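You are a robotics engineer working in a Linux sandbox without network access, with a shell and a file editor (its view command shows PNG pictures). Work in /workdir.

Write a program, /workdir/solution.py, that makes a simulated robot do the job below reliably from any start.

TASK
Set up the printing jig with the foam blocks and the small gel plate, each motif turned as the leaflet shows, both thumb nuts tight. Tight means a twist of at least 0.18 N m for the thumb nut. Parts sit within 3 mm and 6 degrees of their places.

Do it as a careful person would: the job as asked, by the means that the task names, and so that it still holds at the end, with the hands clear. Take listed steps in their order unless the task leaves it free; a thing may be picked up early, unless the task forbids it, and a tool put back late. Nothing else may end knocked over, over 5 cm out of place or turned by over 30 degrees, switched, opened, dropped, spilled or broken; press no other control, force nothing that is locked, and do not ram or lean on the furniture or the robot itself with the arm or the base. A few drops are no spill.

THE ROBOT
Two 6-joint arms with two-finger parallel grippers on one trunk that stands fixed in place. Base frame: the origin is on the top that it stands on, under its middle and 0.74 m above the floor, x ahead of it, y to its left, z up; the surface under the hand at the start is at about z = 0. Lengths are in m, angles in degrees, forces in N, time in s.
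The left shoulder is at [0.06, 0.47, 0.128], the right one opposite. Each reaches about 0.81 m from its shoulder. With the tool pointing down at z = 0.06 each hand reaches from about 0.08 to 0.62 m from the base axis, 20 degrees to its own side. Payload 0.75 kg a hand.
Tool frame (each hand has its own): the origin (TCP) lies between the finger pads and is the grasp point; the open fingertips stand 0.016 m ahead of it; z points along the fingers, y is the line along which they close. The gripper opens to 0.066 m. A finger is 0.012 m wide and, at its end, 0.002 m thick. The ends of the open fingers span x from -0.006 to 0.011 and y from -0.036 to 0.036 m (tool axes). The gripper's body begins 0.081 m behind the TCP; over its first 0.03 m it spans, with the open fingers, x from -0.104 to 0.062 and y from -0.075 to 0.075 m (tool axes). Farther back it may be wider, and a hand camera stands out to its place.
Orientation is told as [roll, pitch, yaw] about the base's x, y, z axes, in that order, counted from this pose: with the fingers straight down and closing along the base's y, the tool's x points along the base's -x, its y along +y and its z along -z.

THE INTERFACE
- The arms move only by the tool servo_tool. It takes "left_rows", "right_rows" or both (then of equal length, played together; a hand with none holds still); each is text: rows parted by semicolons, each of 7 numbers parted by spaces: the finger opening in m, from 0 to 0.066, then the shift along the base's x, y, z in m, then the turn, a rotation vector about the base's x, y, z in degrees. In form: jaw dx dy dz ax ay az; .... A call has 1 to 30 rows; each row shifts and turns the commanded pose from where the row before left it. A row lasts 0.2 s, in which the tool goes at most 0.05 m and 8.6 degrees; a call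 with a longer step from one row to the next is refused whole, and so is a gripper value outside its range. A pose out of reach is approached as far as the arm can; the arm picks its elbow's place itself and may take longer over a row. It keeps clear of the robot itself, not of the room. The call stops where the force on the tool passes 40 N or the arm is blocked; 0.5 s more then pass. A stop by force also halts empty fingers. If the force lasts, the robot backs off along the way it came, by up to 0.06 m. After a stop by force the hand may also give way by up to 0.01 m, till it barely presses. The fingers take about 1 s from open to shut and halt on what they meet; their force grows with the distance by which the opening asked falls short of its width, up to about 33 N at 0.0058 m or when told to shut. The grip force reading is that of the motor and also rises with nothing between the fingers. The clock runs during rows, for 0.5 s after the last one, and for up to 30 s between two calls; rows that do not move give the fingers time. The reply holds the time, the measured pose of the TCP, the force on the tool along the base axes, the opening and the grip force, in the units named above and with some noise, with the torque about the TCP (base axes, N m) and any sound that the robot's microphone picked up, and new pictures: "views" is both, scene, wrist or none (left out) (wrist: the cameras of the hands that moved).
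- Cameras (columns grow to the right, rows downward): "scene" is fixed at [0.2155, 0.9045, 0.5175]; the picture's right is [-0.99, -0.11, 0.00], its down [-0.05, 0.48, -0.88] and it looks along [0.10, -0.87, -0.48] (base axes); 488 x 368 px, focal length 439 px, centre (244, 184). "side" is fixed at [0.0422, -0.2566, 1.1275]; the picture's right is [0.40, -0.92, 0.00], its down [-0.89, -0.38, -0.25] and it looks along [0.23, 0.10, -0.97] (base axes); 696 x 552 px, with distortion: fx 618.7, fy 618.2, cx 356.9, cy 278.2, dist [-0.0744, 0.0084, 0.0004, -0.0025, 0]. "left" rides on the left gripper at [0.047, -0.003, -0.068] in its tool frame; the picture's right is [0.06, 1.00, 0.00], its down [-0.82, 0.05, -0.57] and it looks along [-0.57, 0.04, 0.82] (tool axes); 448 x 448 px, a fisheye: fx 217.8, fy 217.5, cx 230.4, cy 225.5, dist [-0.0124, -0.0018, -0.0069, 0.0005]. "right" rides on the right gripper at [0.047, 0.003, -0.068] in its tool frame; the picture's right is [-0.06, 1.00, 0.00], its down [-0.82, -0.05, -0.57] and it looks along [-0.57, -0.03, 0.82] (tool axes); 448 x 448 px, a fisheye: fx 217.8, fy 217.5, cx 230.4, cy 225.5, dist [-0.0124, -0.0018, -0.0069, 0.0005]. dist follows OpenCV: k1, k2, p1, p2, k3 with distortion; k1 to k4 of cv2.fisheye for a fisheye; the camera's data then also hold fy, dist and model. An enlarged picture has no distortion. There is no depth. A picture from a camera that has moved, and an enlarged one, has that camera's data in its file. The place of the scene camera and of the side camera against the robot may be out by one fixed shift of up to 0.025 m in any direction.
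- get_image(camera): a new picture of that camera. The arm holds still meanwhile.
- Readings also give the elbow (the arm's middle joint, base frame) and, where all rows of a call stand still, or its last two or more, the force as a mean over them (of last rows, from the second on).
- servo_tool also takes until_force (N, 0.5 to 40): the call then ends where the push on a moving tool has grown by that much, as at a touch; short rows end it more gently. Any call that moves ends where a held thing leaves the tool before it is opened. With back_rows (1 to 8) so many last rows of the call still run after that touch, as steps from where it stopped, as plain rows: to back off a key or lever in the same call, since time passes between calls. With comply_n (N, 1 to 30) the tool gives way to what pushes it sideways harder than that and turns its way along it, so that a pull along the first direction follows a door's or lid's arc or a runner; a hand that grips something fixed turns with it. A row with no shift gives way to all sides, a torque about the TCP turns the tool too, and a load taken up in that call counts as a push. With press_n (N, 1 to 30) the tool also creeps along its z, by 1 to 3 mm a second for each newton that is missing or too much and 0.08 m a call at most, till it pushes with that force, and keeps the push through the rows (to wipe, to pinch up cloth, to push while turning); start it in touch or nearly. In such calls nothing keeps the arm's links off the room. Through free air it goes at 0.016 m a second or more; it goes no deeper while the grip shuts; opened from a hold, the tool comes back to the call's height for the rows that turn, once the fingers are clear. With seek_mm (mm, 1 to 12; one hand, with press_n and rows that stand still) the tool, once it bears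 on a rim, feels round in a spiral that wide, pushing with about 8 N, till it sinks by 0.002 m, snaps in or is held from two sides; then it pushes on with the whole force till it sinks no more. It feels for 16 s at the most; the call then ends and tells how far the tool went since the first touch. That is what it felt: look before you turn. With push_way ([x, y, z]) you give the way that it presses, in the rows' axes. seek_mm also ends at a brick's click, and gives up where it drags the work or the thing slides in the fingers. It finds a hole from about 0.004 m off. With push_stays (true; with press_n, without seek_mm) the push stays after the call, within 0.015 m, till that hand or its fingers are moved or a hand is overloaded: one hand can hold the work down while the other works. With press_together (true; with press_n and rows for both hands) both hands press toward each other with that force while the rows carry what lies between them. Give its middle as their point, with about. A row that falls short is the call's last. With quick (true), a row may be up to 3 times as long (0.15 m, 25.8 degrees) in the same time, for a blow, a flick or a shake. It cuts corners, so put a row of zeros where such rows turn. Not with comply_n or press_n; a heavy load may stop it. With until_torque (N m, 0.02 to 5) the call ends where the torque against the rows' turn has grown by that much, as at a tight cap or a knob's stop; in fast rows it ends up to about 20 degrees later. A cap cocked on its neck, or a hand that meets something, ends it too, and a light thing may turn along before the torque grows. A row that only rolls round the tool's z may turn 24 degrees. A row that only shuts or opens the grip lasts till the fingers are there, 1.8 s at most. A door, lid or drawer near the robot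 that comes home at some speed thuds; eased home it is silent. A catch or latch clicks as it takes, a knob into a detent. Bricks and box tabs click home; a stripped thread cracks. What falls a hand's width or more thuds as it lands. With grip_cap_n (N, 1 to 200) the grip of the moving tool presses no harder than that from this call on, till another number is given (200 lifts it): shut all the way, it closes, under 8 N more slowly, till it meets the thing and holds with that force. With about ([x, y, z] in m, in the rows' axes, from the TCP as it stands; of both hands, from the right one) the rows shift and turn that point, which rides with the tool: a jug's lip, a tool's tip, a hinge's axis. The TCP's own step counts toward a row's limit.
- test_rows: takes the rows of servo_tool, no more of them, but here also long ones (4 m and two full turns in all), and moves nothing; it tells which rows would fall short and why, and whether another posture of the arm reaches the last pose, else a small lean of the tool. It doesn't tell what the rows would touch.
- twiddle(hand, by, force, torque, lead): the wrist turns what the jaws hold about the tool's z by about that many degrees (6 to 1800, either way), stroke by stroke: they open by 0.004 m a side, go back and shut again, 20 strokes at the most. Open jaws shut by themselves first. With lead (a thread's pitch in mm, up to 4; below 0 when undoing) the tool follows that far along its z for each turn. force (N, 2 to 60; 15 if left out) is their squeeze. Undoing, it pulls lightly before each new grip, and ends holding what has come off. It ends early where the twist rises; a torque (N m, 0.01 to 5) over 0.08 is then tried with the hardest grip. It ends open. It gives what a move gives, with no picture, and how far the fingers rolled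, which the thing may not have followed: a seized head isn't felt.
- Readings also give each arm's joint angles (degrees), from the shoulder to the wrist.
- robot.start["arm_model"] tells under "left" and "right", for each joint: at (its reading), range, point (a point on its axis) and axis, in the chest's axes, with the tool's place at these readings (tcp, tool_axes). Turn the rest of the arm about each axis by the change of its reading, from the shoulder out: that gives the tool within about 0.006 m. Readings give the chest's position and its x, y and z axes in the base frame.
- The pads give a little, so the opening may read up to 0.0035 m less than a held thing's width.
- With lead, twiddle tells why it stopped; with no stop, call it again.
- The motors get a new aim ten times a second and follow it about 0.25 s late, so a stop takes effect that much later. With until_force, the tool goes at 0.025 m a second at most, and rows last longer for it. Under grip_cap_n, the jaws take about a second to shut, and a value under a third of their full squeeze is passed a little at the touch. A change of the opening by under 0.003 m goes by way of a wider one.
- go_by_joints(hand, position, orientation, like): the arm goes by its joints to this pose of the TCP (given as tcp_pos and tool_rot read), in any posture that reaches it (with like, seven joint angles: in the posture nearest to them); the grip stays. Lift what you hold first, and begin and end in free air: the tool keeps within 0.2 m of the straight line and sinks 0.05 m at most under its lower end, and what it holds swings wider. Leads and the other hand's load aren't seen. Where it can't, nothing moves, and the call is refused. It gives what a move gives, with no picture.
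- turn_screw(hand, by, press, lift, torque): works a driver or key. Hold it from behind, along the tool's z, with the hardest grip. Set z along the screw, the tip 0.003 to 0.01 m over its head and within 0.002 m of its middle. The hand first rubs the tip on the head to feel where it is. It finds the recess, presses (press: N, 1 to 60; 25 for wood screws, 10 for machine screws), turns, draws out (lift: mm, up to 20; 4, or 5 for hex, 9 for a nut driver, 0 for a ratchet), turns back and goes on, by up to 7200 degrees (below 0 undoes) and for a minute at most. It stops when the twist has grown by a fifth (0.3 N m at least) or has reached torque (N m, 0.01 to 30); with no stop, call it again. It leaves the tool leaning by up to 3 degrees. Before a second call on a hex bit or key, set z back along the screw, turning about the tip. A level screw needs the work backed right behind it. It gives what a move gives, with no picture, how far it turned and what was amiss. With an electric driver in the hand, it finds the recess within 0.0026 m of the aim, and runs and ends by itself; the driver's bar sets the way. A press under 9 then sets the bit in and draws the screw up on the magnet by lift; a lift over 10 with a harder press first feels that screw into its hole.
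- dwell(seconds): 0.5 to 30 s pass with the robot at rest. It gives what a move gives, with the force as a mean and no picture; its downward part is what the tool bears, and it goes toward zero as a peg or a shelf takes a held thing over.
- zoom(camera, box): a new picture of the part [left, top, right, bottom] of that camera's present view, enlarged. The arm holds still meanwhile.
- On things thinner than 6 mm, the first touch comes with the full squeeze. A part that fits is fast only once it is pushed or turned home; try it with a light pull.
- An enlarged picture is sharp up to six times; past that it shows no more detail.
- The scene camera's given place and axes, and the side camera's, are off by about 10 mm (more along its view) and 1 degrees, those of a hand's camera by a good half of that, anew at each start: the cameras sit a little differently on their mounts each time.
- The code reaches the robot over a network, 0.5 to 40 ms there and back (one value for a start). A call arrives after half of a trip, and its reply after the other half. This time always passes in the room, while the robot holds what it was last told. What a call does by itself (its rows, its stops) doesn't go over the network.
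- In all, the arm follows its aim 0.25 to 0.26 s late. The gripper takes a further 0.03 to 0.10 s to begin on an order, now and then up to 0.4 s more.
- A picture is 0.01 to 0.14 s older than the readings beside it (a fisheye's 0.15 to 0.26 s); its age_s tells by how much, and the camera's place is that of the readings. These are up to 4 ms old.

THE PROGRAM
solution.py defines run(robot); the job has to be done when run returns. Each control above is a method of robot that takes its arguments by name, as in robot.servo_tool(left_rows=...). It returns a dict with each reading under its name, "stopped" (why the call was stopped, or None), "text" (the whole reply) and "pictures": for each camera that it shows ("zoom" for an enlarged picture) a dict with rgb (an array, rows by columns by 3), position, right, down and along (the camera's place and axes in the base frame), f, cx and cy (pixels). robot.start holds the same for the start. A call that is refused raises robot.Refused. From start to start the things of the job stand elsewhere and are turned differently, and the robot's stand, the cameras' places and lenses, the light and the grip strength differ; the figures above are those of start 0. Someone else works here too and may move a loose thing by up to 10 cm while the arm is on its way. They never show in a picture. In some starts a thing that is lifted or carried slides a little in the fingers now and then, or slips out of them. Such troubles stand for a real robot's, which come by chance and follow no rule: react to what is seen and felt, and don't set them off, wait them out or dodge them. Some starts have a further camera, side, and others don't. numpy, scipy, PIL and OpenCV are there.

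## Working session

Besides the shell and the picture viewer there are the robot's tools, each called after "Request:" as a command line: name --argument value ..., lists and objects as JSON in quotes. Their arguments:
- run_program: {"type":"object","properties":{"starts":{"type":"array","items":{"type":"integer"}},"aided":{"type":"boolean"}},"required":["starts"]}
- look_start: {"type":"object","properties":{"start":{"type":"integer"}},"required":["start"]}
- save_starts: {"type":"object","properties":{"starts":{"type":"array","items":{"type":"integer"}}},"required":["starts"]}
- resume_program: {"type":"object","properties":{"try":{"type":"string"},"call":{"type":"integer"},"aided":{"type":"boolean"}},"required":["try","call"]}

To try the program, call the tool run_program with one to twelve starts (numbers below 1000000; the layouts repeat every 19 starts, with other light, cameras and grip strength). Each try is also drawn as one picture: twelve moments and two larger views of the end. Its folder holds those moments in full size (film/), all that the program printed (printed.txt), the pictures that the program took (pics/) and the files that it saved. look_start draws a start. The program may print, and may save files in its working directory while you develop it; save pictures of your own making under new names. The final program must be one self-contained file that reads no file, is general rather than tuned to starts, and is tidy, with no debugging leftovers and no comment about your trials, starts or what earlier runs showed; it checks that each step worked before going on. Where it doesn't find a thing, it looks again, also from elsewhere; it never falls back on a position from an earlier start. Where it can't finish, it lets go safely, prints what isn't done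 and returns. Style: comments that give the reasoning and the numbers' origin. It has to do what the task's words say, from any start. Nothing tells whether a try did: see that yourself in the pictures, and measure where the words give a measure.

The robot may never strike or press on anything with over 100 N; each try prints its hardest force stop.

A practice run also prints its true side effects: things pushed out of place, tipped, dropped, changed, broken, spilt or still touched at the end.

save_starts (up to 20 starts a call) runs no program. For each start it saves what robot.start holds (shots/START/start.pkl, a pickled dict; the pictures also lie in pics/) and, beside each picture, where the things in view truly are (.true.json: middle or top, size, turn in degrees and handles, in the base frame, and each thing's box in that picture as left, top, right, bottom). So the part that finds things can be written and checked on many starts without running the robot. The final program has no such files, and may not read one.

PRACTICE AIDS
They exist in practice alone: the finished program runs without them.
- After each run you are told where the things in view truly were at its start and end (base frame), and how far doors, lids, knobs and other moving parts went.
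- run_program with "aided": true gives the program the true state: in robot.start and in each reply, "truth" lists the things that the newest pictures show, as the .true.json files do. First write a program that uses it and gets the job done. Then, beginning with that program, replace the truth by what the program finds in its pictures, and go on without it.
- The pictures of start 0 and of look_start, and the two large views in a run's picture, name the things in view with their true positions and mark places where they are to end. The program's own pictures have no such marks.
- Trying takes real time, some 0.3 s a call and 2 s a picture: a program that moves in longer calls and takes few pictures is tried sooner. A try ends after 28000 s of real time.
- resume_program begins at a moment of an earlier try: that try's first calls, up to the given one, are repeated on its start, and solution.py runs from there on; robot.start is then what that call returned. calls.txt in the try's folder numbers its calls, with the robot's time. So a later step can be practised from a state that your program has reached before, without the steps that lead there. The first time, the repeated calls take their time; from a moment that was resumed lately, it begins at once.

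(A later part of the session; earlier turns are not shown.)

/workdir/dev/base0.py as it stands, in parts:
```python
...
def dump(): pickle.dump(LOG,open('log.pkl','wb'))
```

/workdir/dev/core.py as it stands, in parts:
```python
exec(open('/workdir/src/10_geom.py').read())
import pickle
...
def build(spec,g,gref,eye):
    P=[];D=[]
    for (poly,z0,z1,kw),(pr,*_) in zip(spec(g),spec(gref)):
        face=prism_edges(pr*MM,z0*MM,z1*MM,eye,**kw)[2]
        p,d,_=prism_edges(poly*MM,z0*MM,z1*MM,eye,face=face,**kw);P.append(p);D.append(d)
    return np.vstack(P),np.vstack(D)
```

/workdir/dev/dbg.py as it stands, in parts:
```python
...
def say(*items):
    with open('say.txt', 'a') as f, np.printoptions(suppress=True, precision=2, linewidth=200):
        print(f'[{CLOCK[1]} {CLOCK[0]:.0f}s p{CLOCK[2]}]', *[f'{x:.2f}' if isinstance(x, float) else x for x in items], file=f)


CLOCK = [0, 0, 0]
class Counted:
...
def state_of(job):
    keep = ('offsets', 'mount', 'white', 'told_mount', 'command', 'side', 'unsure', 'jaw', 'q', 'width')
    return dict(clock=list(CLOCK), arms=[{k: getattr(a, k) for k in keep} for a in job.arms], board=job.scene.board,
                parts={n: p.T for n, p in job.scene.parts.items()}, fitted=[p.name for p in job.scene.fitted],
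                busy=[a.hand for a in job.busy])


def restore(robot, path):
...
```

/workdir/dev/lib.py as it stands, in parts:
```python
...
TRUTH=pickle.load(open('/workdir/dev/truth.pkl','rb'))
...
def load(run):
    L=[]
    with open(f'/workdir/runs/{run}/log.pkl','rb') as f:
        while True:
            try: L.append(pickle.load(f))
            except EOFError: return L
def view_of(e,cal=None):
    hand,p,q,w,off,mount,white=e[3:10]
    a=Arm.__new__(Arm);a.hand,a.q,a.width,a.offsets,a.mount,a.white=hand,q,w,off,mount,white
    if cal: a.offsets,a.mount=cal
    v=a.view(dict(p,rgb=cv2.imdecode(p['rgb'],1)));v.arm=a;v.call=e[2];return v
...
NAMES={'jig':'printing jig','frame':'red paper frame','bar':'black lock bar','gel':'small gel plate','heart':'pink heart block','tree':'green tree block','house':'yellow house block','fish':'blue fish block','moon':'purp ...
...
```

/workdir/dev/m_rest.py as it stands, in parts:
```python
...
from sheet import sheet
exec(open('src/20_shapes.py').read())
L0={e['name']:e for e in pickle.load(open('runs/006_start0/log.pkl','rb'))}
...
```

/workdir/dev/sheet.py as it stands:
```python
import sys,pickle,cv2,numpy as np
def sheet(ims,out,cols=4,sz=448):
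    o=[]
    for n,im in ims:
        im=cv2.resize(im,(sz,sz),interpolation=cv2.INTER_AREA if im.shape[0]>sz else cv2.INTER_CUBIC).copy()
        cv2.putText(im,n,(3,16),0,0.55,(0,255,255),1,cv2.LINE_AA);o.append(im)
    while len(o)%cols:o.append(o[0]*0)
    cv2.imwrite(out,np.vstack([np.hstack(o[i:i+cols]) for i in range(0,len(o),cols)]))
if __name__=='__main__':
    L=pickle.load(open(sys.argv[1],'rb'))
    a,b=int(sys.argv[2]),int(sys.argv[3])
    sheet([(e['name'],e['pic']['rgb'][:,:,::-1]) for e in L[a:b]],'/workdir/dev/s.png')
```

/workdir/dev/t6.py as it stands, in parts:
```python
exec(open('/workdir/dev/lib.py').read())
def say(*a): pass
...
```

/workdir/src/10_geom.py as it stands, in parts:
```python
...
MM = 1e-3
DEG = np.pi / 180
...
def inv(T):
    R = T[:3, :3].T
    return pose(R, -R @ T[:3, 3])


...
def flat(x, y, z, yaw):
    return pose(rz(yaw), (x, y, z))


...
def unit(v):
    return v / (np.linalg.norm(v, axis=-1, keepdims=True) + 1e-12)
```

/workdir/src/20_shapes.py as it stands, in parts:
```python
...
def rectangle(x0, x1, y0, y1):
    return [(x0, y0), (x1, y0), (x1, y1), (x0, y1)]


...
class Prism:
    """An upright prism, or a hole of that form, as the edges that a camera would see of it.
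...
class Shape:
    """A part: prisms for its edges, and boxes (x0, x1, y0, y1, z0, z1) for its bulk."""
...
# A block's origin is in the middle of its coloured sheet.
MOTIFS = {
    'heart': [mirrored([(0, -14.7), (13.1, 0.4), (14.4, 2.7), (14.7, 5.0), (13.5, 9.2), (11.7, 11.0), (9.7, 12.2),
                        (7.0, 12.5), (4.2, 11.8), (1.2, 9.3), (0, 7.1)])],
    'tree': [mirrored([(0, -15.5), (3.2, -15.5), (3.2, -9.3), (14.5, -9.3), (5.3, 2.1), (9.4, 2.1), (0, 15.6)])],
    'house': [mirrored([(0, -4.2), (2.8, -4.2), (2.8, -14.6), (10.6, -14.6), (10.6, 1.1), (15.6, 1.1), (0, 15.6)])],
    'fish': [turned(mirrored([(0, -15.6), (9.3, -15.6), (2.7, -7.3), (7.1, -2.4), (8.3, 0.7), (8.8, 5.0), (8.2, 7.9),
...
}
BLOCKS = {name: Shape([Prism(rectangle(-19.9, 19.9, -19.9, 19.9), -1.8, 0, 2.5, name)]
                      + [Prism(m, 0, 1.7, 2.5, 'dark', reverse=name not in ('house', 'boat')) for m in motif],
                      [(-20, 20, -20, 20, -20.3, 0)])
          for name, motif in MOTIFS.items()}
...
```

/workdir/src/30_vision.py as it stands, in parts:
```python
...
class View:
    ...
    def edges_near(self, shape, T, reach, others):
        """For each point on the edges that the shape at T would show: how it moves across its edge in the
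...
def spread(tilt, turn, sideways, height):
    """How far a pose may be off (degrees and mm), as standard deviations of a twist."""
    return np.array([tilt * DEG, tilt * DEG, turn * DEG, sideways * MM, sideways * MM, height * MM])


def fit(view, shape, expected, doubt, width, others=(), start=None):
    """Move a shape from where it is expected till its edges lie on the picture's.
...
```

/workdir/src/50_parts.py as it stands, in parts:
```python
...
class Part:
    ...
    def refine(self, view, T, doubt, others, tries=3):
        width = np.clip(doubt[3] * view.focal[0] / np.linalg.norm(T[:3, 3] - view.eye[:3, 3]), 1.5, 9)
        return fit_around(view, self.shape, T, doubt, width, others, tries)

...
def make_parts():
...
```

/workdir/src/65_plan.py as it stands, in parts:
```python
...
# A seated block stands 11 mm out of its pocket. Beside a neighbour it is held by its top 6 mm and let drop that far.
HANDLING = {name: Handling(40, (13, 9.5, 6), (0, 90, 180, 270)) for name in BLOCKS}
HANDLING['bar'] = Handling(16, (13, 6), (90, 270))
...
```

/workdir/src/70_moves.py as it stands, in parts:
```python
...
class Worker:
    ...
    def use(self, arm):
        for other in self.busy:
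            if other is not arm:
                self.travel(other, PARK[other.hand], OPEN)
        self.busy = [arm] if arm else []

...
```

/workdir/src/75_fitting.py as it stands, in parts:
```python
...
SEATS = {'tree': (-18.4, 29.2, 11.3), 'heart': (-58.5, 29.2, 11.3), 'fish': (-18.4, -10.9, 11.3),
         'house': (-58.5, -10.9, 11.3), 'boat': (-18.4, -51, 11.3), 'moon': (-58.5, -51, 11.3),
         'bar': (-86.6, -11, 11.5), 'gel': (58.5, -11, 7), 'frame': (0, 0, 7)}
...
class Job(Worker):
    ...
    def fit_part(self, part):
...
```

```bash
cd /workdir && cat src/70_moves.py src/75_fitting.py dev/dbg.py dev/main1.py dev/lib.py build.py
```

```text
# ---------------------------------------------------------------- looking, carrying, gripping

PARK = {'left': pose(DOWN, (0.28, 0.47, 0.2)), 'right': pose(DOWN, (0.28, -0.47, 0.2))}
# Points that each arm surveys; together they cover the work area. The later ones serve a second search.
SURVEY = {'left': ((0.42, 0.06), (0.44, 0.35), (0.22, 0.36), (0.18, 0.08), (0.33, 0.2), (0.35, 0.52), (0.35, -0.08)),
          'right': ((0.43, -0.17), (0.44, -0.45), (0.24, -0.46), (0.18, -0.2), (0.35, -0.32), (0.12, -0.05))}


class Worker:
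    """The two arms at the table. One works at a time, while the other waits out of the way."""

    def __init__(self, robot):
        self.robot, self.scene = robot, Scene()
        self.arms = [Arm(robot, hand) for hand in ('left', 'right')]
        self.busy = list(self.arms)
        self.held = None  # the part in the working hand, and its pose in the tool's frame

    def use(self, arm):
        for other in self.busy:
            if other is not arm:
                self.travel(other, PARK[other.hand], OPEN)
        self.busy = [arm] if arm else []

    def room_at(self, arm, T):
        """The room that the arm and its load have at a tool pose."""
        if not self.held:
            return self.scene.arm_room(arm, T, OPEN)
        part, grip = self.held
        return min(self.scene.arm_room(arm, T, arm.width, part), self.scene.room(apply(T @ grip, part.hull), part))

    def routes(self, arm, start, goal):
        """Stops for ways up, across and down, the lowest first: what slips out should not fall far."""
        shoulder = SHOULDER[arm.hand]
        middle = unit(sum(unit((T[:3, 3] - shoulder) * (1, 1, 0)) for T in (start, goal)))
        heights = min(start[2, 3], goal[2, 3]) + np.array([0, 15, 30, 45, 60, 80, 110, 150]) * MM
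        # Far out or close in, the arm may have no room to turn the hand; it then does so at a middling reach.
        for reach in (None, 0.42, 0.33):
            for height in heights:
                A, B = (raised(T, max(0, height - T[2, 3])) for T in (start, goal))
                via = reach and np.r_[(shoulder + reach * middle)[:2], max(A[2, 3], B[2, 3])]
                yield [A, B] if reach is None else [A, pose(A[:3, :3], via), pose(B[:3, :3], via), B]

    def travel(self, arm, goal, jaw=None):
        start, best = arm.tool, (-np.inf, None)
        for stops in self.routes(arm, start, goal):
            ways = [arm.way(A, B) for A, B in zip([start] + stops, stops + [goal])]
            if None not in ways:
                room = min(self.room_at(arm, T) for T in stops[:1] + sum(ways[1:-1], []))
                best = max(best, (room, stops), key=lambda b: b[0])
                if room > 10 * MM:
                    break
        if best[0] < min(3 * MM, self.room_at(arm, start) - MM):
            raise Setback(f'the {arm.hand} arm has no clear way to {np.round(goal[:3, 3], 3)}')
        if not arm.go(*best[1], goal, jaw=jaw, pace=(30 if self.held else 42) * MM):
            raise Setback(f'the {arm.hand} arm met something on its way')

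    def look_at(self, arm, point, distance, roll=0, lean=0, tilt=0):
        self.use(arm)
        for T in arm.vantages(np.array(point), distance, roll, lean, tilt):
            if self.room_at(arm, T) > 15 * MM:
                self.travel(arm, T, OPEN)
                return arm.look()
        raise Setback(f'the {arm.hand} camera cannot get over {np.round(point, 2)}')

    def calibrate(self):
        """Measure each camera's place, its white and its arm's joint errors; this also finds the jig."""
        jig, sightings, views = self.scene.jig, [], []
        for arm in self.arms:
            picture = self.robot.start['pictures'][arm.hand]
            arm.white = board_colour(arm.view(picture))
            if arm.find_mount(picture) < 0.7:  # something dark was behind the fingers
                self.look_at(arm, (0.35, 0.2 * np.sign(SHOULDER[arm.hand][1]), 0), 0.2)
                arm.find_mount(arm.picture)
        mounts = {arm: arm.mount for arm in self.arms}
        for arm in self.arms:
            good = 0
            for roll, lean, tilt, distance in CALIBRATION_VIEWS * 2:
                aim = (0.3, -0.04, JIG_Z) if jig.T is None else jig.T[:3, 3]
                try:
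                    view = self.look_at(arm, aim, distance, roll, lean, tilt)
                except Setback:
                    continue
                found = jig.search(view, WORK_AREA, [], doubt=spread(4, 4, 12, 8))
                if found:
                    sightings.append((arm, arm.q, inv(view.eye) @ found[0].T))
                    jig.T, misfits = solve_errors(self.arms, mounts, sightings, found[0].T)
                    good = sum(s[0] is arm and misfit < 3 for s, misfit in zip(sightings, misfits))
                    views.append((arm, arm.q, view))
                if good == len(CALIBRATION_VIEWS):
                    break
            if good < 4:
                raise Setback('the jig is not to be found')
            say('calibrated', arm.hand, misfits, arm.offsets / DEG, jig.T[:3, 3] / MM, yaw_of(jig.T) / DEG)  #DBG
            for x, y in SURVEY[arm.hand][:4]:
                view = self.look_at(arm, (x, y, 0.02), 0.21)
                views.append((arm, arm.q, view))
        for arm, q, view in views:
            view.eye = tool_at(arm.hand, q + arm.offsets) @ arm.mount
        return [view for _, _, view in views]

    def spot(self, views, part):
        """Take the clearest sighting of a part in these pictures."""
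        others = self.scene.others(part)
        found = [(f.share - np.linalg.norm(f.T[:3, 3] - view.eye[:3, 3]), f) for view in views
                 for f in part.search(view, WORK_AREA, others, count=2 if part.period else 5)]
        part.T = max(found, key=lambda f: f[0])[1].T if found else None
        say('spot', part.name, len(found), found and (part.T[:3, 3] / MM, yaw_of(part.T) / DEG, max(found, key=lambda f: f[0])[1].share))  #DBG
        return bool(found)

    def survey(self):
        views = self.calibrate()
        self.scene.set_board(find_board(views))
        say('board', self.scene.board / MM)  #DBG
        # Coloured parts come first, so that their dark motifs and shadows aren't taken for the dark parts.
        for name in ('frame', *BLOCKS, 'gel', 'bar', 'nut', 'other nut'):
            self.spot([view for i, view in enumerate(views) if i % 11 > 6 or i % 11 == 0], self.scene.parts[name])

    def seek(self, part, near):
        """Search the table for a part, beginning where it was last."""
        part.T = None
        places = [(arm, np.array(xy)) for arm in self.arms for xy in SURVEY[arm.hand]]
        places.sort(key=lambda p: np.linalg.norm(p[1] - near))
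        nearest = min(self.arms, key=lambda arm: np.linalg.norm(SHOULDER[arm.hand][:2] - near) - 0.15 * (arm in self.busy))
        for arm, (x, y) in [(nearest, near)] + places:
            try:
                if self.spot([self.look_at(arm, (x, y, 0.02), 0.17, roll=90 * self.searches % 270 - 90)], part):
                    return
            except Setback:
                continue
        self.searches += 1
        raise Setback(f'the {part.name} is not to be found')

    searches = 1

    def pick(self, part, goal):
        """Grip a part so that it can be brought to its goal, or nearer. Returns the plan."""
        scene = self.scene
        for _ in range(6):
            if part.T is None:
                self.seek(part, goal[:2, 3])
            grasp, target, final = plan(scene, self.arms, part, goal)
            arm, before = grasp.arm, part.T
            self.use(arm)
            self.travel(arm, raised(part.T @ grasp.G, HOVER), OPEN)
            view = arm.look()
            if not scene.locate(view, part):
                self.seek(part, before[:2, 3])
                continue
            part.T = min(alike(part, part.T), key=lambda T: np.linalg.norm(rotvec(T[:3, :3].T @ before[:3, :3])))
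            scene.review(view, part)
            opening = grasp.taking(scene, part, part.T)[1]
            moved = untwist(inv(before) @ part.T)
            say('seen', part.name, moved[:3] / DEG, moved[3:] / MM, 'tilt', tilt_of(part.T) / DEG, 'z', part.T[2, 3] / MM, opening)  #DBG
            if opening and np.linalg.norm(moved[3:]) < 15 * MM and np.linalg.norm(moved[:3]) < 20 * DEG:
                break
        else:
            raise Setback(f'the {part.name} does not stay where it is seen')
        T = part.T @ grasp.G
        arm.go(raised(T, 18 * MM), jaw=opening, pace=10 * MM, rest=2)
        arm.go(T, pace=6 * MM)
        arm.settle(T, 1.2 * MM, TIP, 2)
        miss = untwist(inv(T) @ arm.tool)
        if np.linalg.norm(miss[3:]) < 4 * MM:
            arm.grip(0, grip_cap_n=HANDLING[part.name].force)
        say('grip', miss[3:] / MM, 'width', arm.width / MM)  #DBG
        if not -4.5 * MM < arm.width - grasp.width < 2 * MM:
            self.let_go(arm, opening)
            raise Setback(f'the fingers did not close on the {part.name}')
        self.held = (part, inv(arm.tool) @ part.T)
        return grasp, target, final

    def let_go(self, arm, opening):
        """Open the fingers where the hand stands, and draw it up."""
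        arm.follow([arm.tool], free=False, rest=0)  # so that no push is left in the arm when the fingers part
        arm.grip(min(opening, OPEN))
        if self.held:
            part, grip = self.held
            part.T, self.held = arm.tool @ grip, None
        arm.go(next(T for T in (raised(arm.tool, h * MM) for h in (32, 24, 16, 8, 0)) if arm.way(arm.tool, T)),
               pace=12 * MM)

    def check_hold(self, arm, view):
        """See how the part sits in the fingers."""
        part, grip = self.held
        found = part.refine(view, arm.tool @ grip, spread(5, 2, 2.5, 2.5), (), 8)
        slid = untwist(inv(arm.tool @ grip) @ found.T)  #DBG
        say('hold', part.name, found.seen, found.share, slid[:3] / DEG, slid[3:] / MM, 'tip in part', apply(inv(found.T) @ arm.tool, TIP) / MM, 'w', arm.width / MM)  #DBG
        log('hold', part.name, arm.tool @ grip, (found.T, found.seen, found.share))  #DBG
        if arm.width < HANDLING[part.name].width - 6 * MM:
            self.held = None
            raise Setback(f'the {part.name} slipped out of the fingers')
        part.T, self.held = found.T, (part, inv(arm.tool) @ found.T)


# ---------------------------------------------------------------- fitting the parts into the jig

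# Each part's place in the jig (mm), in the leaflet's order: blocks row by row from the studs, bar, gel, frame.
SEATS = {'tree': (-18.4, 29.2, 11.3), 'heart': (-58.5, 29.2, 11.3), 'fish': (-18.4, -10.9, 11.3),
         'house': (-58.5, -10.9, 11.3), 'boat': (-18.4, -51, 11.3), 'moon': (-58.5, -51, 11.3),
         'bar': (-86.6, -11, 11.5), 'gel': (58.5, -11, 7), 'frame': (0, 0, 7)}

# The ways in, as (x, y, z in mm from the seat, lean about x and y in degrees). The pockets leave 0.7 mm of play,
# less than the arm's tremor; so each part comes in with room to spare and is pushed against its neighbours or the
# walls. The arm is soft: a command 3 mm beyond them presses with about 1 N.
FREE_WAY = ((-3, -3, 24, 0, 0), (-3, -3, 5, 0, 0), (3, 3, 5, 0, 0), (3, 3, -1, 0, 0))
LAST_ROW_WAY = ((-3, -3, 24, 0, 0), (-3, -3, 11.5, 0, 0), (-3, 3, 11.5, 0, 0), (-3, 3, 5, 0, 0), (3, 2, 5, 0, 0),
                (3, 2, -1, 0, 0))
WAYS_IN = {'tree': FREE_WAY, 'heart': FREE_WAY, 'fish': FREE_WAY, 'house': FREE_WAY,
           'boat': LAST_ROW_WAY, 'moon': LAST_ROW_WAY,
           'bar': ((-4, 0, 24, 0, 0), (-4, 0, 11.5, 0, 0), (3, 0, 11.5, 0, 0), (3, 0, -1, 0, 0)),
           'gel': ((-3, -3, 20, -2, 4), (-3, -3, 9.5, -2, 4), (4, 4, 9.5, -2, 4), (3, 3, 3, -0.5, 1), (2, 2, -1, 0, 0)),
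           'frame': ((0, 0, 21, 0, 0), (0, 0, 12, 0, 0), (0, 0, -1, 0, 0))}


class Job(Worker):
    def seat(self, part):
        return self.scene.jig.T @ shift(*np.array(SEATS[part.name]) * MM)

    def find_jig(self, view):
        if not self.scene.locate(view, self.scene.jig, spread(0.7, 1, 2.5, 1.5)):
            raise Setback('the jig is not where it was')

    def misplacement(self, part):
        """The part's twist from its seat."""
        return min((untwist(inv(T) @ part.T) for T in alike(part, self.seat(part))), key=lambda x: abs(x[2]))

    def set_down(self, grasp, part, spot):
        arm = grasp.arm
        self.travel(arm, raised(spot, 20 * MM) @ inv(self.held[1]))
        self.check_hold(arm, arm.look())
        arm.go(raised(spot, -1.5 * MM) @ inv(self.held[1]), pace=6 * MM, free=False)
        self.let_go(arm, grasp.width + 12 * MM)
        part.T = spot

    def insert(self, grasp, part, target):
        arm, scene = grasp.arm, self.scene
        turn = inv(self.seat(part)) @ target
        way = [shift(x * MM, y * MM, z * MM) @ pose(rx(a * DEG) @ ry(b * DEG)) @ turn
               for x, y, z, a, b in WAYS_IN[part.name]]
        self.travel(arm, self.seat(part) @ raised(way[0], 4 * MM) @ inv(self.held[1]))
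        view = arm.look()
        self.check_hold(arm, view)
        self.find_jig(view)
        seat, in_hand = self.seat(part), inv(self.held[1])
        drop = next(h for h in np.arange(0, 0.05, 0.5 * MM)
                    if scene.arm_room(arm, raised(seat @ turn @ in_hand, h), grasp.width + 4 * MM, part) > 0.5 * MM)
        arm.go(seat @ way[0] @ in_hand, pace=8 * MM)
        for T in way[1:]:
            T = seat @ raised(T, max(0, drop - T[2, 3]) if drop else 0) @ in_hand
            arm.go(T, pace=4 * MM, free=False)
            e = untwist(inv(seat) @ arm.tool @ self.held[1] @ inv(turn))  #DBG
            say('  at', (inv(seat) @ T @ self.held[1])[:3, 3] / MM, '->', e[3:] / MM, e[:3] / DEG)  #DBG
        self.let_go(arm, grasp.width + 4 * MM)
        view = arm.look()
        self.find_jig(view)
        scene.locate(view, part)
        e = self.misplacement(part)
        say('PLACED', part.name, 'drop', drop / MM, e[3:] / MM, e[:3] / DEG)  #DBG
        return np.linalg.norm(e[3:]) < 2.5 * MM and np.linalg.norm(e[:3]) < 4 * DEG

    def fit_part(self, part):
        for _ in range(4):
            try:
                grasp, target, final = self.pick(part, self.seat(part))
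                if not final:
                    self.set_down(grasp, part, target)
                elif self.insert(grasp, part, target):
                    self.scene.fitted.append(part)
                    return
            except Setback as trouble:
                say('SETBACK', trouble)  #DBG
                if self.held:
                    raise
        raise Setback(f'the {part.name} does not go into its place')
import pickle, traceback
LOG = []


def log(kind, *items):
    def pack(x):
        if isinstance(x, dict) and 'rgb' in x:
            return dict(x, rgb=cv2.imencode('.png', x['rgb'])[1])
        return x.copy() if isinstance(x, np.ndarray) else x
    with open('log.pkl', 'ab') as f:
        pickle.dump((kind, CLOCK[0], CLOCK[1]) + tuple(pack(x) for x in items), f)


def say(*items):
    with open('say.txt', 'a') as f, np.printoptions(suppress=True, precision=2, linewidth=200):
        print(f'[{CLOCK[1]} {CLOCK[0]:.0f}s p{CLOCK[2]}]', *[f'{x:.2f}' if isinstance(x, float) else x for x in items], file=f)


CLOCK = [0, 0, 0]


class Counted:
    def __init__(self, robot):
        self.robot, self.start, self.Refused = robot, robot.start, robot.Refused

    def __getattr__(self, name):
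        def call(**kw):
            r = getattr(self.robot, name)(**kw)
            CLOCK[0], CLOCK[1], CLOCK[2] = r.get('clock', CLOCK[0]), CLOCK[1] + 1, CLOCK[2] + (name in ('get_image', 'zoom'))
            if r.get('truth'):
                log('truth', r['truth'])
            return r
        return call


def state_of(job):
    keep = ('offsets', 'mount', 'white', 'told_mount', 'command', 'side', 'unsure', 'jaw', 'q', 'width')
    return dict(clock=list(CLOCK), arms=[{k: getattr(a, k) for k in keep} for a in job.arms], board=job.scene.board,
                parts={n: p.T for n, p in job.scene.parts.items()}, fitted=[p.name for p in job.scene.fitted],
                busy=[a.hand for a in job.busy])


def restore(robot, path):
    S = pickle.load(open(path, 'rb'))
    job = Job.__new__(Job)
    job.robot, job.scene, job.held, job.arms = robot, Scene(), None, []
    for hand, d in zip(('left', 'right'), S['arms']):
        a = Arm.__new__(Arm)
        a.robot, a.hand = robot, hand
        a.__dict__.update(d)
        job.arms.append(a)
    job.busy = [a for a in job.arms if a.hand in S['busy']]
    job.scene.set_board(S['board'])
    for n, T in S['parts'].items():
        job.scene.parts[n].T = T
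    job.scene.fitted = [job.scene.parts[n] for n in S['fitted']]
    CLOCK[:] = S['clock']
    return job


def run(robot):
    job = Job(Counted(robot))
    try:
        job.survey()
        pickle.dump(state_of(job), open('state_survey.pkl', 'wb'))
        for name in SEATS:
            job.fit_part(job.scene.parts[name])
            pickle.dump(state_of(job), open(f'state_{name}.pkl', 'wb'))
        job.use(None)
    except Exception:
        say(traceback.format_exc())
        print(traceback.format_exc()[-300:])
import glob,pickle,sys,time,os
def log(*a): pass
for _f in sorted(glob.glob('/workdir/src/[1-8]*.py')): exec(compile(open(_f).read(),_f,'exec'))
np.set_printoptions(suppress=True,precision=2,linewidth=190)
sys.path.insert(0,'/workdir/dev')
from sheet import sheet
TRUTH=pickle.load(open('/workdir/dev/truth.pkl','rb'))
class Fake:
    def __init__(s,start): s.start=start
def start_of(s): return pickle.load(open(f'/workdir/shots/{s}/start.pkl','rb'))
def canvas(v,sc=2,mask=True):
    im=v.rgb[:,:,::-1].copy()
    if mask: im[v.clear==0]=im[v.clear==0]//2+np.uint8([60,0,0])
    return cv2.resize(im,None,fx=sc,fy=sc,interpolation=cv2.INTER_CUBIC)
def draw(im,v,shape,T,col=(0,255,0)):
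    sc=im.shape[0]/v.rgb.shape[0]
    P=shape.edges((inv(T)@v.eye)[:3,3])[0]
    for u in v.pixels(apply(T,P)):
        if np.all(np.abs(u)<3000): cv2.circle(im,tuple(int(a) for a in np.round(((u+0.5)*sc-0.5)*8)),6,col,-1,cv2.LINE_AA,3)
    return im
def load(run):
    L=[]
    with open(f'/workdir/runs/{run}/log.pkl','rb') as f:
        while True:
            try: L.append(pickle.load(f))
            except EOFError: return L
def view_of(e,cal=None):
    hand,p,q,w,off,mount,white=e[3:10]
    a=Arm.__new__(Arm);a.hand,a.q,a.width,a.offsets,a.mount,a.white=hand,q,w,off,mount,white
    if cal: a.offsets,a.mount=cal
    v=a.view(dict(p,rgb=cv2.imdecode(p['rgb'],1)));v.arm=a;v.call=e[2];return v
def views(run): return [view_of(e) for e in load(run) if e[0]=='picture']
NAMES={'jig':'printing jig','frame':'red paper frame','bar':'black lock bar','gel':'small gel plate','heart':'pink heart block','tree':'green tree block','house':'yellow house block','fish':'blue fish block','moon':'purple moon block','boat':'orange boat block'}
def board_of(s): return np.array(TRUTH[s%19].get('white work board',{}).get('centre',[.423,.002])[:2])
def overlays(run,sc=3):
    """pictures with the fits logged after them"""
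    out=[];P=make_parts()
    for e in load(run):
        if e[0]=='picture': v=view_of(e);v.fits=[];out.append(v)
        if e[0] in('locate','hold') and e[5]: out[-1].fits.append((e[3],)+tuple(e[5]))
    return out
def drawn(v,sc=3):
    im=canvas(v,sc,False);P=make_parts()
    for n,T,se,sh in v.fits: draw(im,v,P[n].shape,T,(0,255,0) if n!='jig' else (255,255,0))
    return im
def crop(v,c,im,r=45):
    k=im.shape[0]/448;u=(v.pixels(np.array(c))*k).astype(int);r=int(r*k);im=cv2.copyMakeBorder(im,r,r,r,r,0);return im[max(u[1],0):u[1]+2*r,max(u[0],0):u[0]+2*r]
"""build.py [final | main.py]: joins src/*.py into solution.py"""
import glob,sys,re
arg=sys.argv[1] if len(sys.argv)>1 else None
files=sorted(glob.glob('/workdir/src/[0-8]*.py'))
files+=[arg] if arg and arg!='final' else sorted(glob.glob('/workdir/src/9*.py'))
text=''.join(open(f).read() for f in files)
if arg=='final':
    text=''.join(l for l in text.splitlines(True) if '#DBG' not in l)
else:
    text+='\n\n'+open('/workdir/dev/dbg.py').read()
compile(text,'solution.py','exec')
open('/workdir/solution.py','w').write(text);print(len(text.splitlines()),'lines')
```

View /workdir/dev/s.png

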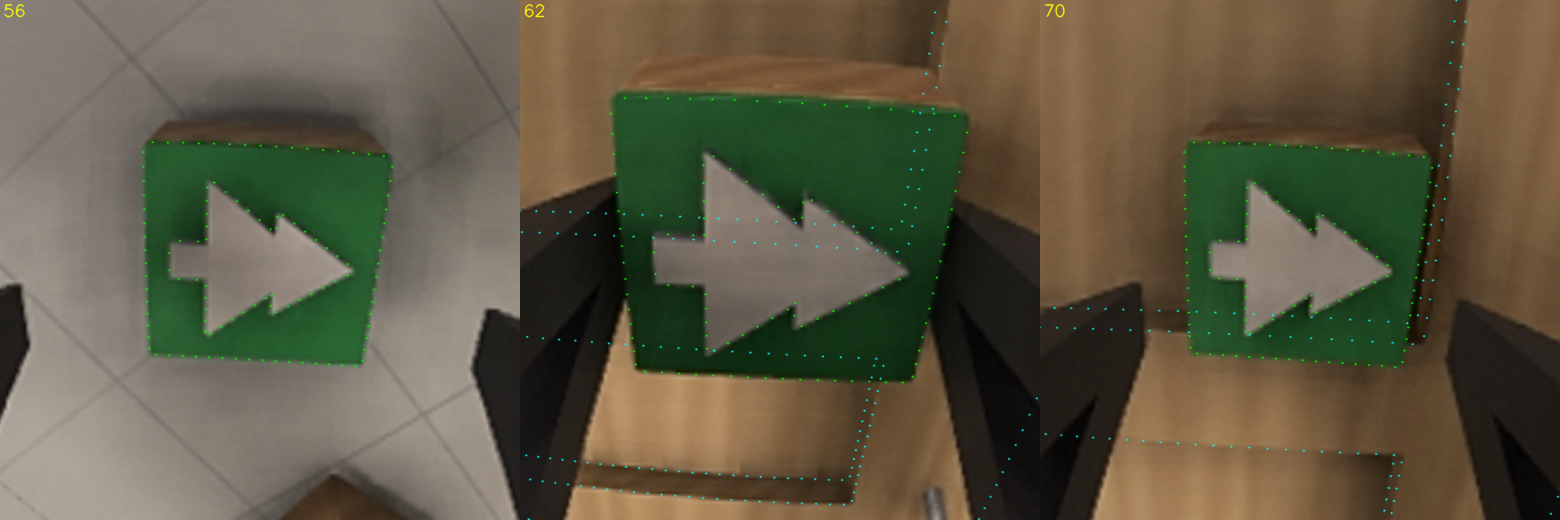

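```bash
cd /workdir && cat runs/013_start1/say.txt; ls runs/013_start1; cat runs/013_start1/printed.txt | head -50; python3 - <<'E'
import pickle
T=pickle.load(open('/workdir/dev/truth.pkl','rb'))
for k,v in T[1].items(): print(k,v)
E
```

```text
[17 44s p7] calibrated left [0.74 0.47 1.24 0.73 0.7  0.71 1.18] [-0.    0.1  -0.09 -1.33  0.4   1.38] [309.03  -1.25  28.  ] -90.72
[42 100s p18] calibrated right [0.57 0.85 1.38 0.9  0.88 0.68 0.98 0.56 0.42 1.02 0.65 0.66 1.58 0.99] [ 0.59  0.13  0.2  -2.77  1.54 -1.56] [310.34  -1.2   27.92] -90.29
[51 118s p22] board [422.  -2.]
[51 118s p22] spot frame 5 (array([ 284.53, -321.79,   19.29]), np.float64(170.70251178272792), np.float64(0.8519406983486218))
[51 118s p22] spot heart 1 (array([231.2 , 374.82,  22.92]), np.float64(5.74016323205527), np.float64(0.8564642338659411))
[51 118s p22] spot tree 3 (array([434.53, 357.88,  23.3 ]), np.float64(-131.68799537270405), np.float64(0.8609723425269484))
[51 118s p22] spot house 4 (array([394.9 , 272.84,  21.44]), np.float64(-165.93217689315819), np.float64(0.8512694928628374))
[51 118s p22] spot fish 4 (array([158.07, 117.4 ,  22.36]), np.float64(-59.33134010696285), np.float64(0.8621281492967527))
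[51 118s p22] spot moon 5 (array([389.02, 196.04,  21.87]), np.float64(-91.10788097089359), np.float64(0.8609717362811614))
[51 118s p22] spot boat 6 (array([302.56, 157.12,  24.42]), np.float64(176.19636191879778), np.float64(0.8539000555408005))
[51 118s p22] spot gel 1 (array([264.63, 502.28,  22.26]), np.float64(21.31884295271721), np.float64(0.5021233558126535))
[51 118s p22] spot bar 3 (array([155.76, 270.62,  24.65]), np.float64(49.62058654860027), np.float64(0.8474142929473032))
[51 118s p22] spot nut 10 (array([ 169.04, -164.9 ,   22.77]), np.float64(0.00281703585999901), np.float64(0.8653130232339877))
[51 118s p22] spot other nut 8 (array([ 276.78, -509.4 ,   20.9 ]), np.float64(-0.08981198267690539), np.float64(0.861229976238785))
[51 118s p22] plan tree ('left', 0, 0, 9.5) 1.75
[56 149s p23] seen tree [0.99 1.32 0.35] [ 1.47  0.46 -0.32] tilt 1.47 z 22.98 0.05
[60 154s p23] grip [ 0.33  0.62 -0.03] width 38.60
[62 159s p24] hold tree 87 0.77 [-0.25  0.4   0.49] [-0.36 -1.68  0.36] tip in part [ -0.6    0.63 -11.22] w 38.60
[64 162s p24]   at [-3. -3.  5.] -> [-3.68 -2.72  4.92] [ 0.22 -0.13 -0.02]
[65 164s p24]   at [3. 3. 5.] -> [ 1.36 -1.8   1.8 ] [-0.8   0.64 -0.17]
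[66 165s p24]   at [3.  3.  0.5] -> [ 1.45 -1.8   1.5 ] [-0.8   0.64 -0.17]
[70 169s p25] PLACED tree drop 0.50 [ 1.08 -4.51 -3.57] [ 0.92  1.53 -0.42]
[70 169s p25] plan tree ('left', 0, 0, 6) 5.48
[72 171s p26] seen tree [-0.46 -0.64 -0.01] [ 0.17  0.06 -0.61] tilt 0.87 z 35.28 None
[72 171s p26] SETBACK no grasp brings the tree to its place
[72 171s p26] SETBACK no grasp brings the tree to its place
[72 171s p26] SETBACK no grasp brings the tree to its place
[72 171s p26] Traceback (most recent call last):
  File "solution.py", line 1328, in run
    job.fit_part(job.scene.parts[name])
    ~~~~~~~~~~~~^^^^^^^^^^^^^^^^^^^^^^^
  File "solution.py", line 1319, in fit_part
    raise Setback(f'the {part.name} does not go into its place')
<run_path>.Setback: the tree does not go into its place

calls.txt
film
film.png
log.pkl
pics
printed.txt
say.txt
solution.py
state_survey.pkl
t call last):
  File "solution.py", line 1328, in run
    job.fit_part(job.scene.parts[name])
    ~~~~~~~~~~~~^^^^^^^^^^^^^^^^^^^^^^^
  File "solution.py", line 1319, in fit_part
    raise Setback(f'the {part.name} does not go into its place')
<run_path>.Setback: the tree does not go into its place

printing jig {'name': 'printing jig', 'centre': [0.314, 0.002, 0.025], 'size': [0.22, 0.182, 0.038], 'yaw': -90.0, 'tilt': 0, 'foot_top_z': [0.006, 0.044], 'box': [292, 155, 441, 296]}
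pink heart block {'name': 'pink heart block', 'centre': [0.232, 0.377, 0.017], 'size': [0.04, 0.04, 0.022], 'yaw': 7.0, 'tilt': 0, 'foot_top_z': [0.006, 0.028], 'box': [177, 131, 207, 160]}
green tree block {'name': 'green tree block', 'centre': [0.436, 0.361, 0.017], 'size': [0.04, 0.04, 0.022], 'yaw': -131.0, 'tilt': 0, 'foot_top_z': [0.006, 0.028], 'box': [253, 67, 270, 91]}
yellow house block {'name': 'yellow house block', 'centre': [0.397, 0.277, 0.017], 'size': [0.04, 0.04, 0.022], 'yaw': -166.0, 'tilt': 0, 'foot_top_z': [0.006, 0.028], 'box': [271, 101, 297, 127]}
blue fish block {'name': 'blue fish block', 'centre': [0.161, 0.12, 0.017], 'size': [0.04, 0.04, 0.022], 'yaw': -59.0, 'tilt': 0, 'foot_top_z': [0.006, 0.028], 'box': [256, 236, 281, 260]}
purple moon block {'name': 'purple moon block', 'centre': [0.391, 0.198, 0.017], 'size': [0.04, 0.04, 0.022], 'yaw': -91.0, 'tilt': 0, 'foot_top_z': [0.006, 0.028], 'box': [298, 124, 326, 152]}
orange boat block {'name': 'orange boat block', 'centre': [0.304, 0.16, 0.017], 'size': [0.04, 0.04, 0.022], 'yaw': 177.0, 'tilt': 0, 'foot_top_z': [0.006, 0.028], 'box': [285, 166, 314, 195]}
black lock bar {'name': 'black lock bar', 'centre': [0.157, 0.273, 0.016], 'size': [0.016, 0.118, 0.02], 'yaw': 50.0, 'tilt': 0, 'foot_top_z': [0.006, 0.027], 'box': [175, 192, 238, 215]}
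small gel plate {'name': 'small gel plate', 'centre': [0.266, 0.508, 0.015], 'size': [0.056, 0.12, 0.022], 'yaw': -161.0, 'tilt': 3, 'foot_top_z': [0.0, 0.029], 'box': [125, 79, 190, 121]}
red paper frame {'name': 'red paper frame', 'centre': [0.289, -0.318, 0.025], 'size': [0.22, 0.182, 0.026], 'yaw': 171.0, 'tilt': 3, 'foot_top_z': [0.006, 0.044], 'box': [420, 261, 575, 402]}
nuts [{'name': 'thumb nut', 'centre': [0.173, -0.162, 0.014], 'size': [0.026, 0.024, 0.016], 'yaw': 127.0, 'tilt': 0, 'foot_top_z': [0.006, 0.022]}, {'name': 'thumb nut', 'centre': [0.285, -0.506, 0.008], 'size': [0.026, 0.024, 0.016], 'yaw': 9.0, 'tilt': 0, 'foot_top_z': [0.0, 0.016]}]
white work board {'name': 'white work board', 'centre': [0.423, 0.002, 0.007], 'size': [0.92, 0.54, 0.014], 'yaw': -90.0, 'tilt': 0, 'foot_top_z': [0.0, 0.014], 'box': [140, -6, 665, 430]}
leaflet {'name': 'leaflet', 'centre': [0.572, 0.002, 0.139], 'size': [0.42, 0.193, 0.265], 'yaw': -90.0, 'tilt': 0, 'foot_top_z': [0.006, 0.271], 'box': [333, -8, 596, 226]}
```

```bash
cd /workdir && cat > dev/m_blk3.py <<'E'
exec(open('/workdir/dev/lib.py').read())
run=sys.argv[1]; s=int(run.split('start')[1])%19
L=load(run); pics=[e for e in L if e[0]=='picture']
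cal={}
for e in pics: cal[e[3]]=(e[7],e[8])
V=[view_of(e,cal[e[3]]) for e in pics]
if '013' in run: V=V[:23]
P=make_parts()
for name in BLOCKS:
    t=TRUTH[s][NAMES[name]]
    T0=flat(t['centre'][0],t['centre'][1],t['foot_top_z'][0]+0.0203,t['yaw']*DEG)
    for label,shape in (('sheet',Shape([Prism(rectangle(-19.9,19.9,-19.9,19.9),-0.01,0,2,name)],[(-20,20,-20,20,-20.3,0)])),
        ('motif',Shape([Prism(m,-0.01,0,2,'dark',reverse=name not in('house','boat')) for m in MOTIFS[name]],[(-20,20,-20,20,-20.3,0)]))):
        rows=[]
        for v in V:
            if len(v.edges_near(BLOCKS[name],T0,1,[])[0])<80: continue
            f=P[name].refine(v,T0,spread(3,3,4,4),[],4)
            if f.share<0.7: continue
            g=fit(v,shape,f.T,spread(1,2,10,20),1.5)
            rows.append((v.eye[:3,3],g.T[:3,3],g.share))
        if len(rows)<3: continue
        E=np.array([r[0] for r in rows]);Q=np.array([r[1] for r in rows]);D=unit(Q-E)
        A=sum(np.eye(3)-np.outer(d,d) for d in D);b=sum((np.eye(3)-np.outer(d,d))@e for d,e in zip(D,E))
        p=np.linalg.solve(A,b)
        res=[np.linalg.norm(np.cross(p-e,d))/MM for d,e in zip(D,E)]
        sc=np.linalg.norm(p-E,axis=1)/np.linalg.norm(Q-E,axis=1)
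        print(name,label,len(rows),'z above foot %.1f'%((p[2]-t['foot_top_z'][0])/MM),'sd z %.1f'%np.sqrt(np.linalg.inv(A)[2,2]),'res %.1f'%np.mean(res),'scale',np.round(np.median(sc),3),np.round(sc,2),(np.linalg.norm(p-E,axis=1)/MM).round())
E
python3 dev/m_blk3.py 013_start1; python3 dev/m_blk3.py 011_start12
```

```text
heart sheet 3 z above foot 20.0 sd z 0.9 res 0.6 scale 0.992 [0.99 0.98 1.01] [453. 269. 515.]
heart motif 3 z above foot 22.1 sd z 0.9 res 0.6 scale 0.988 [0.99 0.97 1.  ] [451. 267. 514.]
tree sheet 7 z above foot 19.2 sd z 0.6 res 0.5 scale 1.002 [1.   0.99 1.   1.   1.   1.   0.98] [472. 270. 359. 510. 475. 486. 105.]
tree motif 7 z above foot 21.6 sd z 0.6 res 0.4 scale 0.994 [1.   0.99 1.01 1.   0.99 0.99 0.98] [471. 267. 357. 509. 474. 485. 103.]
house sheet 8 z above foot 18.3 sd z 0.5 res 0.6 scale 0.989 [0.98 0.99 0.98 0.99 0.99 0.99 0.99 1.02] [345. 394. 283. 349. 433. 397. 408. 164.]
house motif 8 z above foot 20.9 sd z 0.5 res 0.4 scale 0.998 [1.   1.   0.96 0.98 1.   1.   1.   1.  ] [344. 392. 280. 347. 432. 396. 407. 162.]
fish sheet 8 z above foot 19.7 sd z 0.7 res 0.5 scale 0.998 [0.99 1.01 1.01 0.98 1.   1.   0.99 1.  ] [276. 308. 372. 264. 339. 283. 338. 440.]
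fish motif 8 z above foot 22.4 sd z 0.7 res 0.4 scale 0.994 [0.99 1.   1.   0.98 0.99 1.   0.99 0.99] [273. 305. 370. 262. 337. 281. 336. 438.]
moon sheet 13 z above foot 19.7 sd z 0.4 res 0.7 scale 0.998 [0.99 1.   1.01 0.97 0.98 1.01 1.   0.99 0.99 1.01 0.98 1.01 1.01] [292. 337. 327. 267. 314. 375. 354. 375. 335. 361. 340. 547. 228.]
moon motif 13 z above foot 21.8 sd z 0.4 res 0.4 scale 0.986 [0.98 0.98 0.99 0.97 0.98 1.   0.99 0.99 0.98 0.99 0.98 0.99 0.99] [291. 335. 326. 265. 313. 373. 352. 373. 334. 360. 339. 546. 227.]
boat sheet 11 z above foot 18.7 sd z 0.5 res 0.6 scale 0.988 [0.99 0.99 1.   0.99 0.99 0.98 1.   0.98 0.98 0.99 1.05] [274. 254. 290. 353. 300. 337. 304. 307. 317. 454. 297.]
boat motif 11 z above foot 20.9 sd z 0.5 res 0.6 scale 1.006 [1.01 1.   1.01 1.01 1.   1.   1.01 1.   1.01 1.   1.03] [272. 252. 288. 352. 298. 335. 302. 305. 316. 452. 296.]
heart sheet 11 z above foot 15.7 sd z 0.5 res 3.7 scale 1.018 [1.   1.02 1.   1.   1.02 1.03 1.03 1.02 1.01 1.02 1.03] [299. 338. 296. 318. 413. 348. 406. 356. 366. 536. 577.]
heart motif 11 z above foot 18.4 sd z 0.5 res 3.7 scale 1.014 [1.01 1.01 1.   1.01 1.01 1.02 1.02 1.01 1.02 1.01 1.02] [297. 336. 294. 316. 411. 346. 405. 354. 364. 534. 575.]
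tree sheet 3 z above foot 18.1 sd z 1.1 res 2.3 scale 1.02 [1.02 0.97 1.02] [420. 270. 492.]
tree motif 3 z above foot 19.8 sd z 1.1 res 2.5 scale 1.021 [1.02 1.02 1.02] [419. 268. 492.]
house sheet 3 z above foot 17.1 sd z 1.0 res 3.1 scale 0.995 [1.02 0.98 1.  ] [352. 270. 427.]
house motif 3 z above foot 20.1 sd z 1.0 res 3.6 scale 0.997 [1.   0.93 1.  ] [350. 267. 425.]
fish sheet 5 z above foot 18.2 sd z 0.8 res 4.5 scale 1.004 [1.   0.99 1.04 1.01 1.  ] [308. 291. 336. 380. 385.]
fish motif 5 z above foot 20.8 sd z 0.8 res 4.4 scale 1.017 [1.02 1.02 1.02 1.01 1.01] [306. 288. 335. 379. 384.]
LESSON: test ONE start first (crash replies cost 1.3k tokens each). get_image replies have NO readings (use picture's camera pose).
```

```bash
cd /workdir && python3 - <<'E'
import re
p='src/20_shapes.py';s=open(p).read()
exec(open('src/10_geom.py').read())
a=s.index("MOTIFS = {");b=s.index("BLOCKS = {")
txt=s[a:b]
def sc(m):
    v=round(float(m.group(0))*0.975,1)
    return '0' if v==0 else str(v)
txt=re.sub(r'-?\d+\.\d+',sc,txt)
s=s[:a]+txt+s[b:]
s=s.replace("rectangle(-19.9, 19.9, -19.9, 19.9), -1.8, 0, 2.5, name","rectangle(-19.4, 19.4, -19.4, 19.4), -1.8, 0, 2.5, name").replace("Prism(m, 0, 1.7, 2.5,","Prism(m, 0, 2, 2.5,").replace("[(-20, 20, -20, 20, -20.3, 0)])","[(-20, 20, -20, 20, -20, 0)])")
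open(p,'w').write(s)
p='src/75_fitting.py';s=open(p).read()
s=s.replace("11.3","10.5").replace("'bar': (-86.6, -11, 11.5), 'gel': (58.5, -11, 7)","'bar': (-86.6, -11, 11), 'gel': (58.5, -11, 6.5)")
a=s.index("FREE_WAY =");b=s.index("WAYS_IN =")
s=s[:a]+'''FREE_WAY = ((-3, -3, 24, 0, 0), (-3, -3, 6, 0, 0), (-3, 3, 6, 0, 0), (4, 2, 6, 0, 0), (2, 2, -1, 0, 0))
LAST_ROW_WAY = ((-3, -3, 24, 0, 0), (-3, -3, 13, 0, 0), (-3, 3, 13, 0, 0), (-3, 3, 5, 0, 0), (4, 1, 5, 0, 0),
                (2, 0, -1, 0, 0))
'''+s[b:]
s=s.replace("(-4, 0, 11.5, 0, 0), (3, 0, 11.5, 0, 0)","(-4, 0, 13, 0, 0), (3, 0, 13, 0, 0)")
s=s.replace("return np.linalg.norm(e[3:]) < 2.5 * MM and np.linalg.norm(e[:3]) < 4 * DEG","return np.linalg.norm(e[3:]) < 4.5 * MM and np.linalg.norm(e[:3]) < 4 * DEG")
open(p,'w').write(s)
p='src/65_plan.py';s=open(p).read()
s=s.replace("(13, 9.5, 6)","(13, 8.5, 6)")
open(p,'w').write(s)
E
cat > dev/main_res.py <<'E'


def run(robot):
    job = restore(Counted(robot), '@STATE@')
    try:
        for name in SEATS:
            if job.scene.parts[name] not in job.scene.fitted:
                job.fit_part(job.scene.parts[name])
                pickle.dump(state_of(job), open(f'state_{name}_{CLOCK[1]}.pkl', 'wb'))
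        job.use(None)
    except Exception:
        say(traceback.format_exc())
        print(traceback.format_exc()[-300:])
E
cat > res.sh <<'E'
#!/bin/sh
# res.sh state.pkl [main]
sed "s#@STATE@#/workdir/runs/$1#" ${2:-dev/main_res.py} > dev/_main.py && python3 build.py dev/_main.py
E
chmod +x res.sh; sed -n '/^MOTIFS/,/^          for name/p' src/20_shapes.py; ./res.sh 013_start1/state_survey.pkl; sed -n 49,53p runs/013_start1/calls.txt | cut -c1-150
```

```text
MOTIFS = {
    'heart': [mirrored([(0, -14.3), (12.8, 0.4), (14.0, 2.6), (14.3, 4.9), (13.2, 9.0), (11.4, 10.7), (9.5, 11.9),
                        (6.8, 12.2), (4.1, 11.5), (1.2, 9.1), (0, 6.9)])],
    'tree': [mirrored([(0, -15.1), (3.1, -15.1), (3.1, -9.1), (14.1, -9.1), (5.2, 2.0), (9.2, 2.0), (0, 15.2)])],
    'house': [mirrored([(0, -4.1), (2.7, -4.1), (2.7, -14.2), (10.3, -14.2), (10.3, 1.1), (15.2, 1.1), (0, 15.2)])],
    'fish': [turned(mirrored([(0, -15.2), (9.1, -15.2), (2.6, -7.1), (6.9, -2.3), (8.1, 0.7), (8.6, 4.9), (8.0, 7.7),
                              (6.5, 10.9), (4.1, 13.6), (0, 16.1)]))],
    'moon': [turned(mirrored([(0, -12.5), (4.7, -11.7), (8.8, -9.7), (11.6, -6.8), (13.5, -3.8), (14.5, 0), (14.6, 3.9),
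                              (13.8, 6.8), (12.0, 10.5), (10.4, 6.3), (8.7, 3.3), (5.1, 0.3), (0, -0.8)]))],
    'boat': [[(-9.2, -13.8), (9.2, -13.8), (15.1, -5.9), (-15.1, -5.9)], [(-8.0, -3.9), (11.0, -3.9), (-8.0, 15.1)]],
}
BLOCKS = {name: Shape([Prism(rectangle(-19.4, 19.4, -19.4, 19.4), -1.8, 0, 2.5, name)]
                      + [Prism(m, 0, 2, 2.5, 'dark', reverse=name not in ('house', 'boat')) for m in motif],
                      [(-20, 20, -20, 20, -20, 0)])
          for name, motif in MOTIFS.items()}
1392 lines
49 116.4 s servo_tool
50 117.6 s servo_tool
51 117.6 s get_image
52 140.6 s servo_tool
53 141.6 s servo_tool
```

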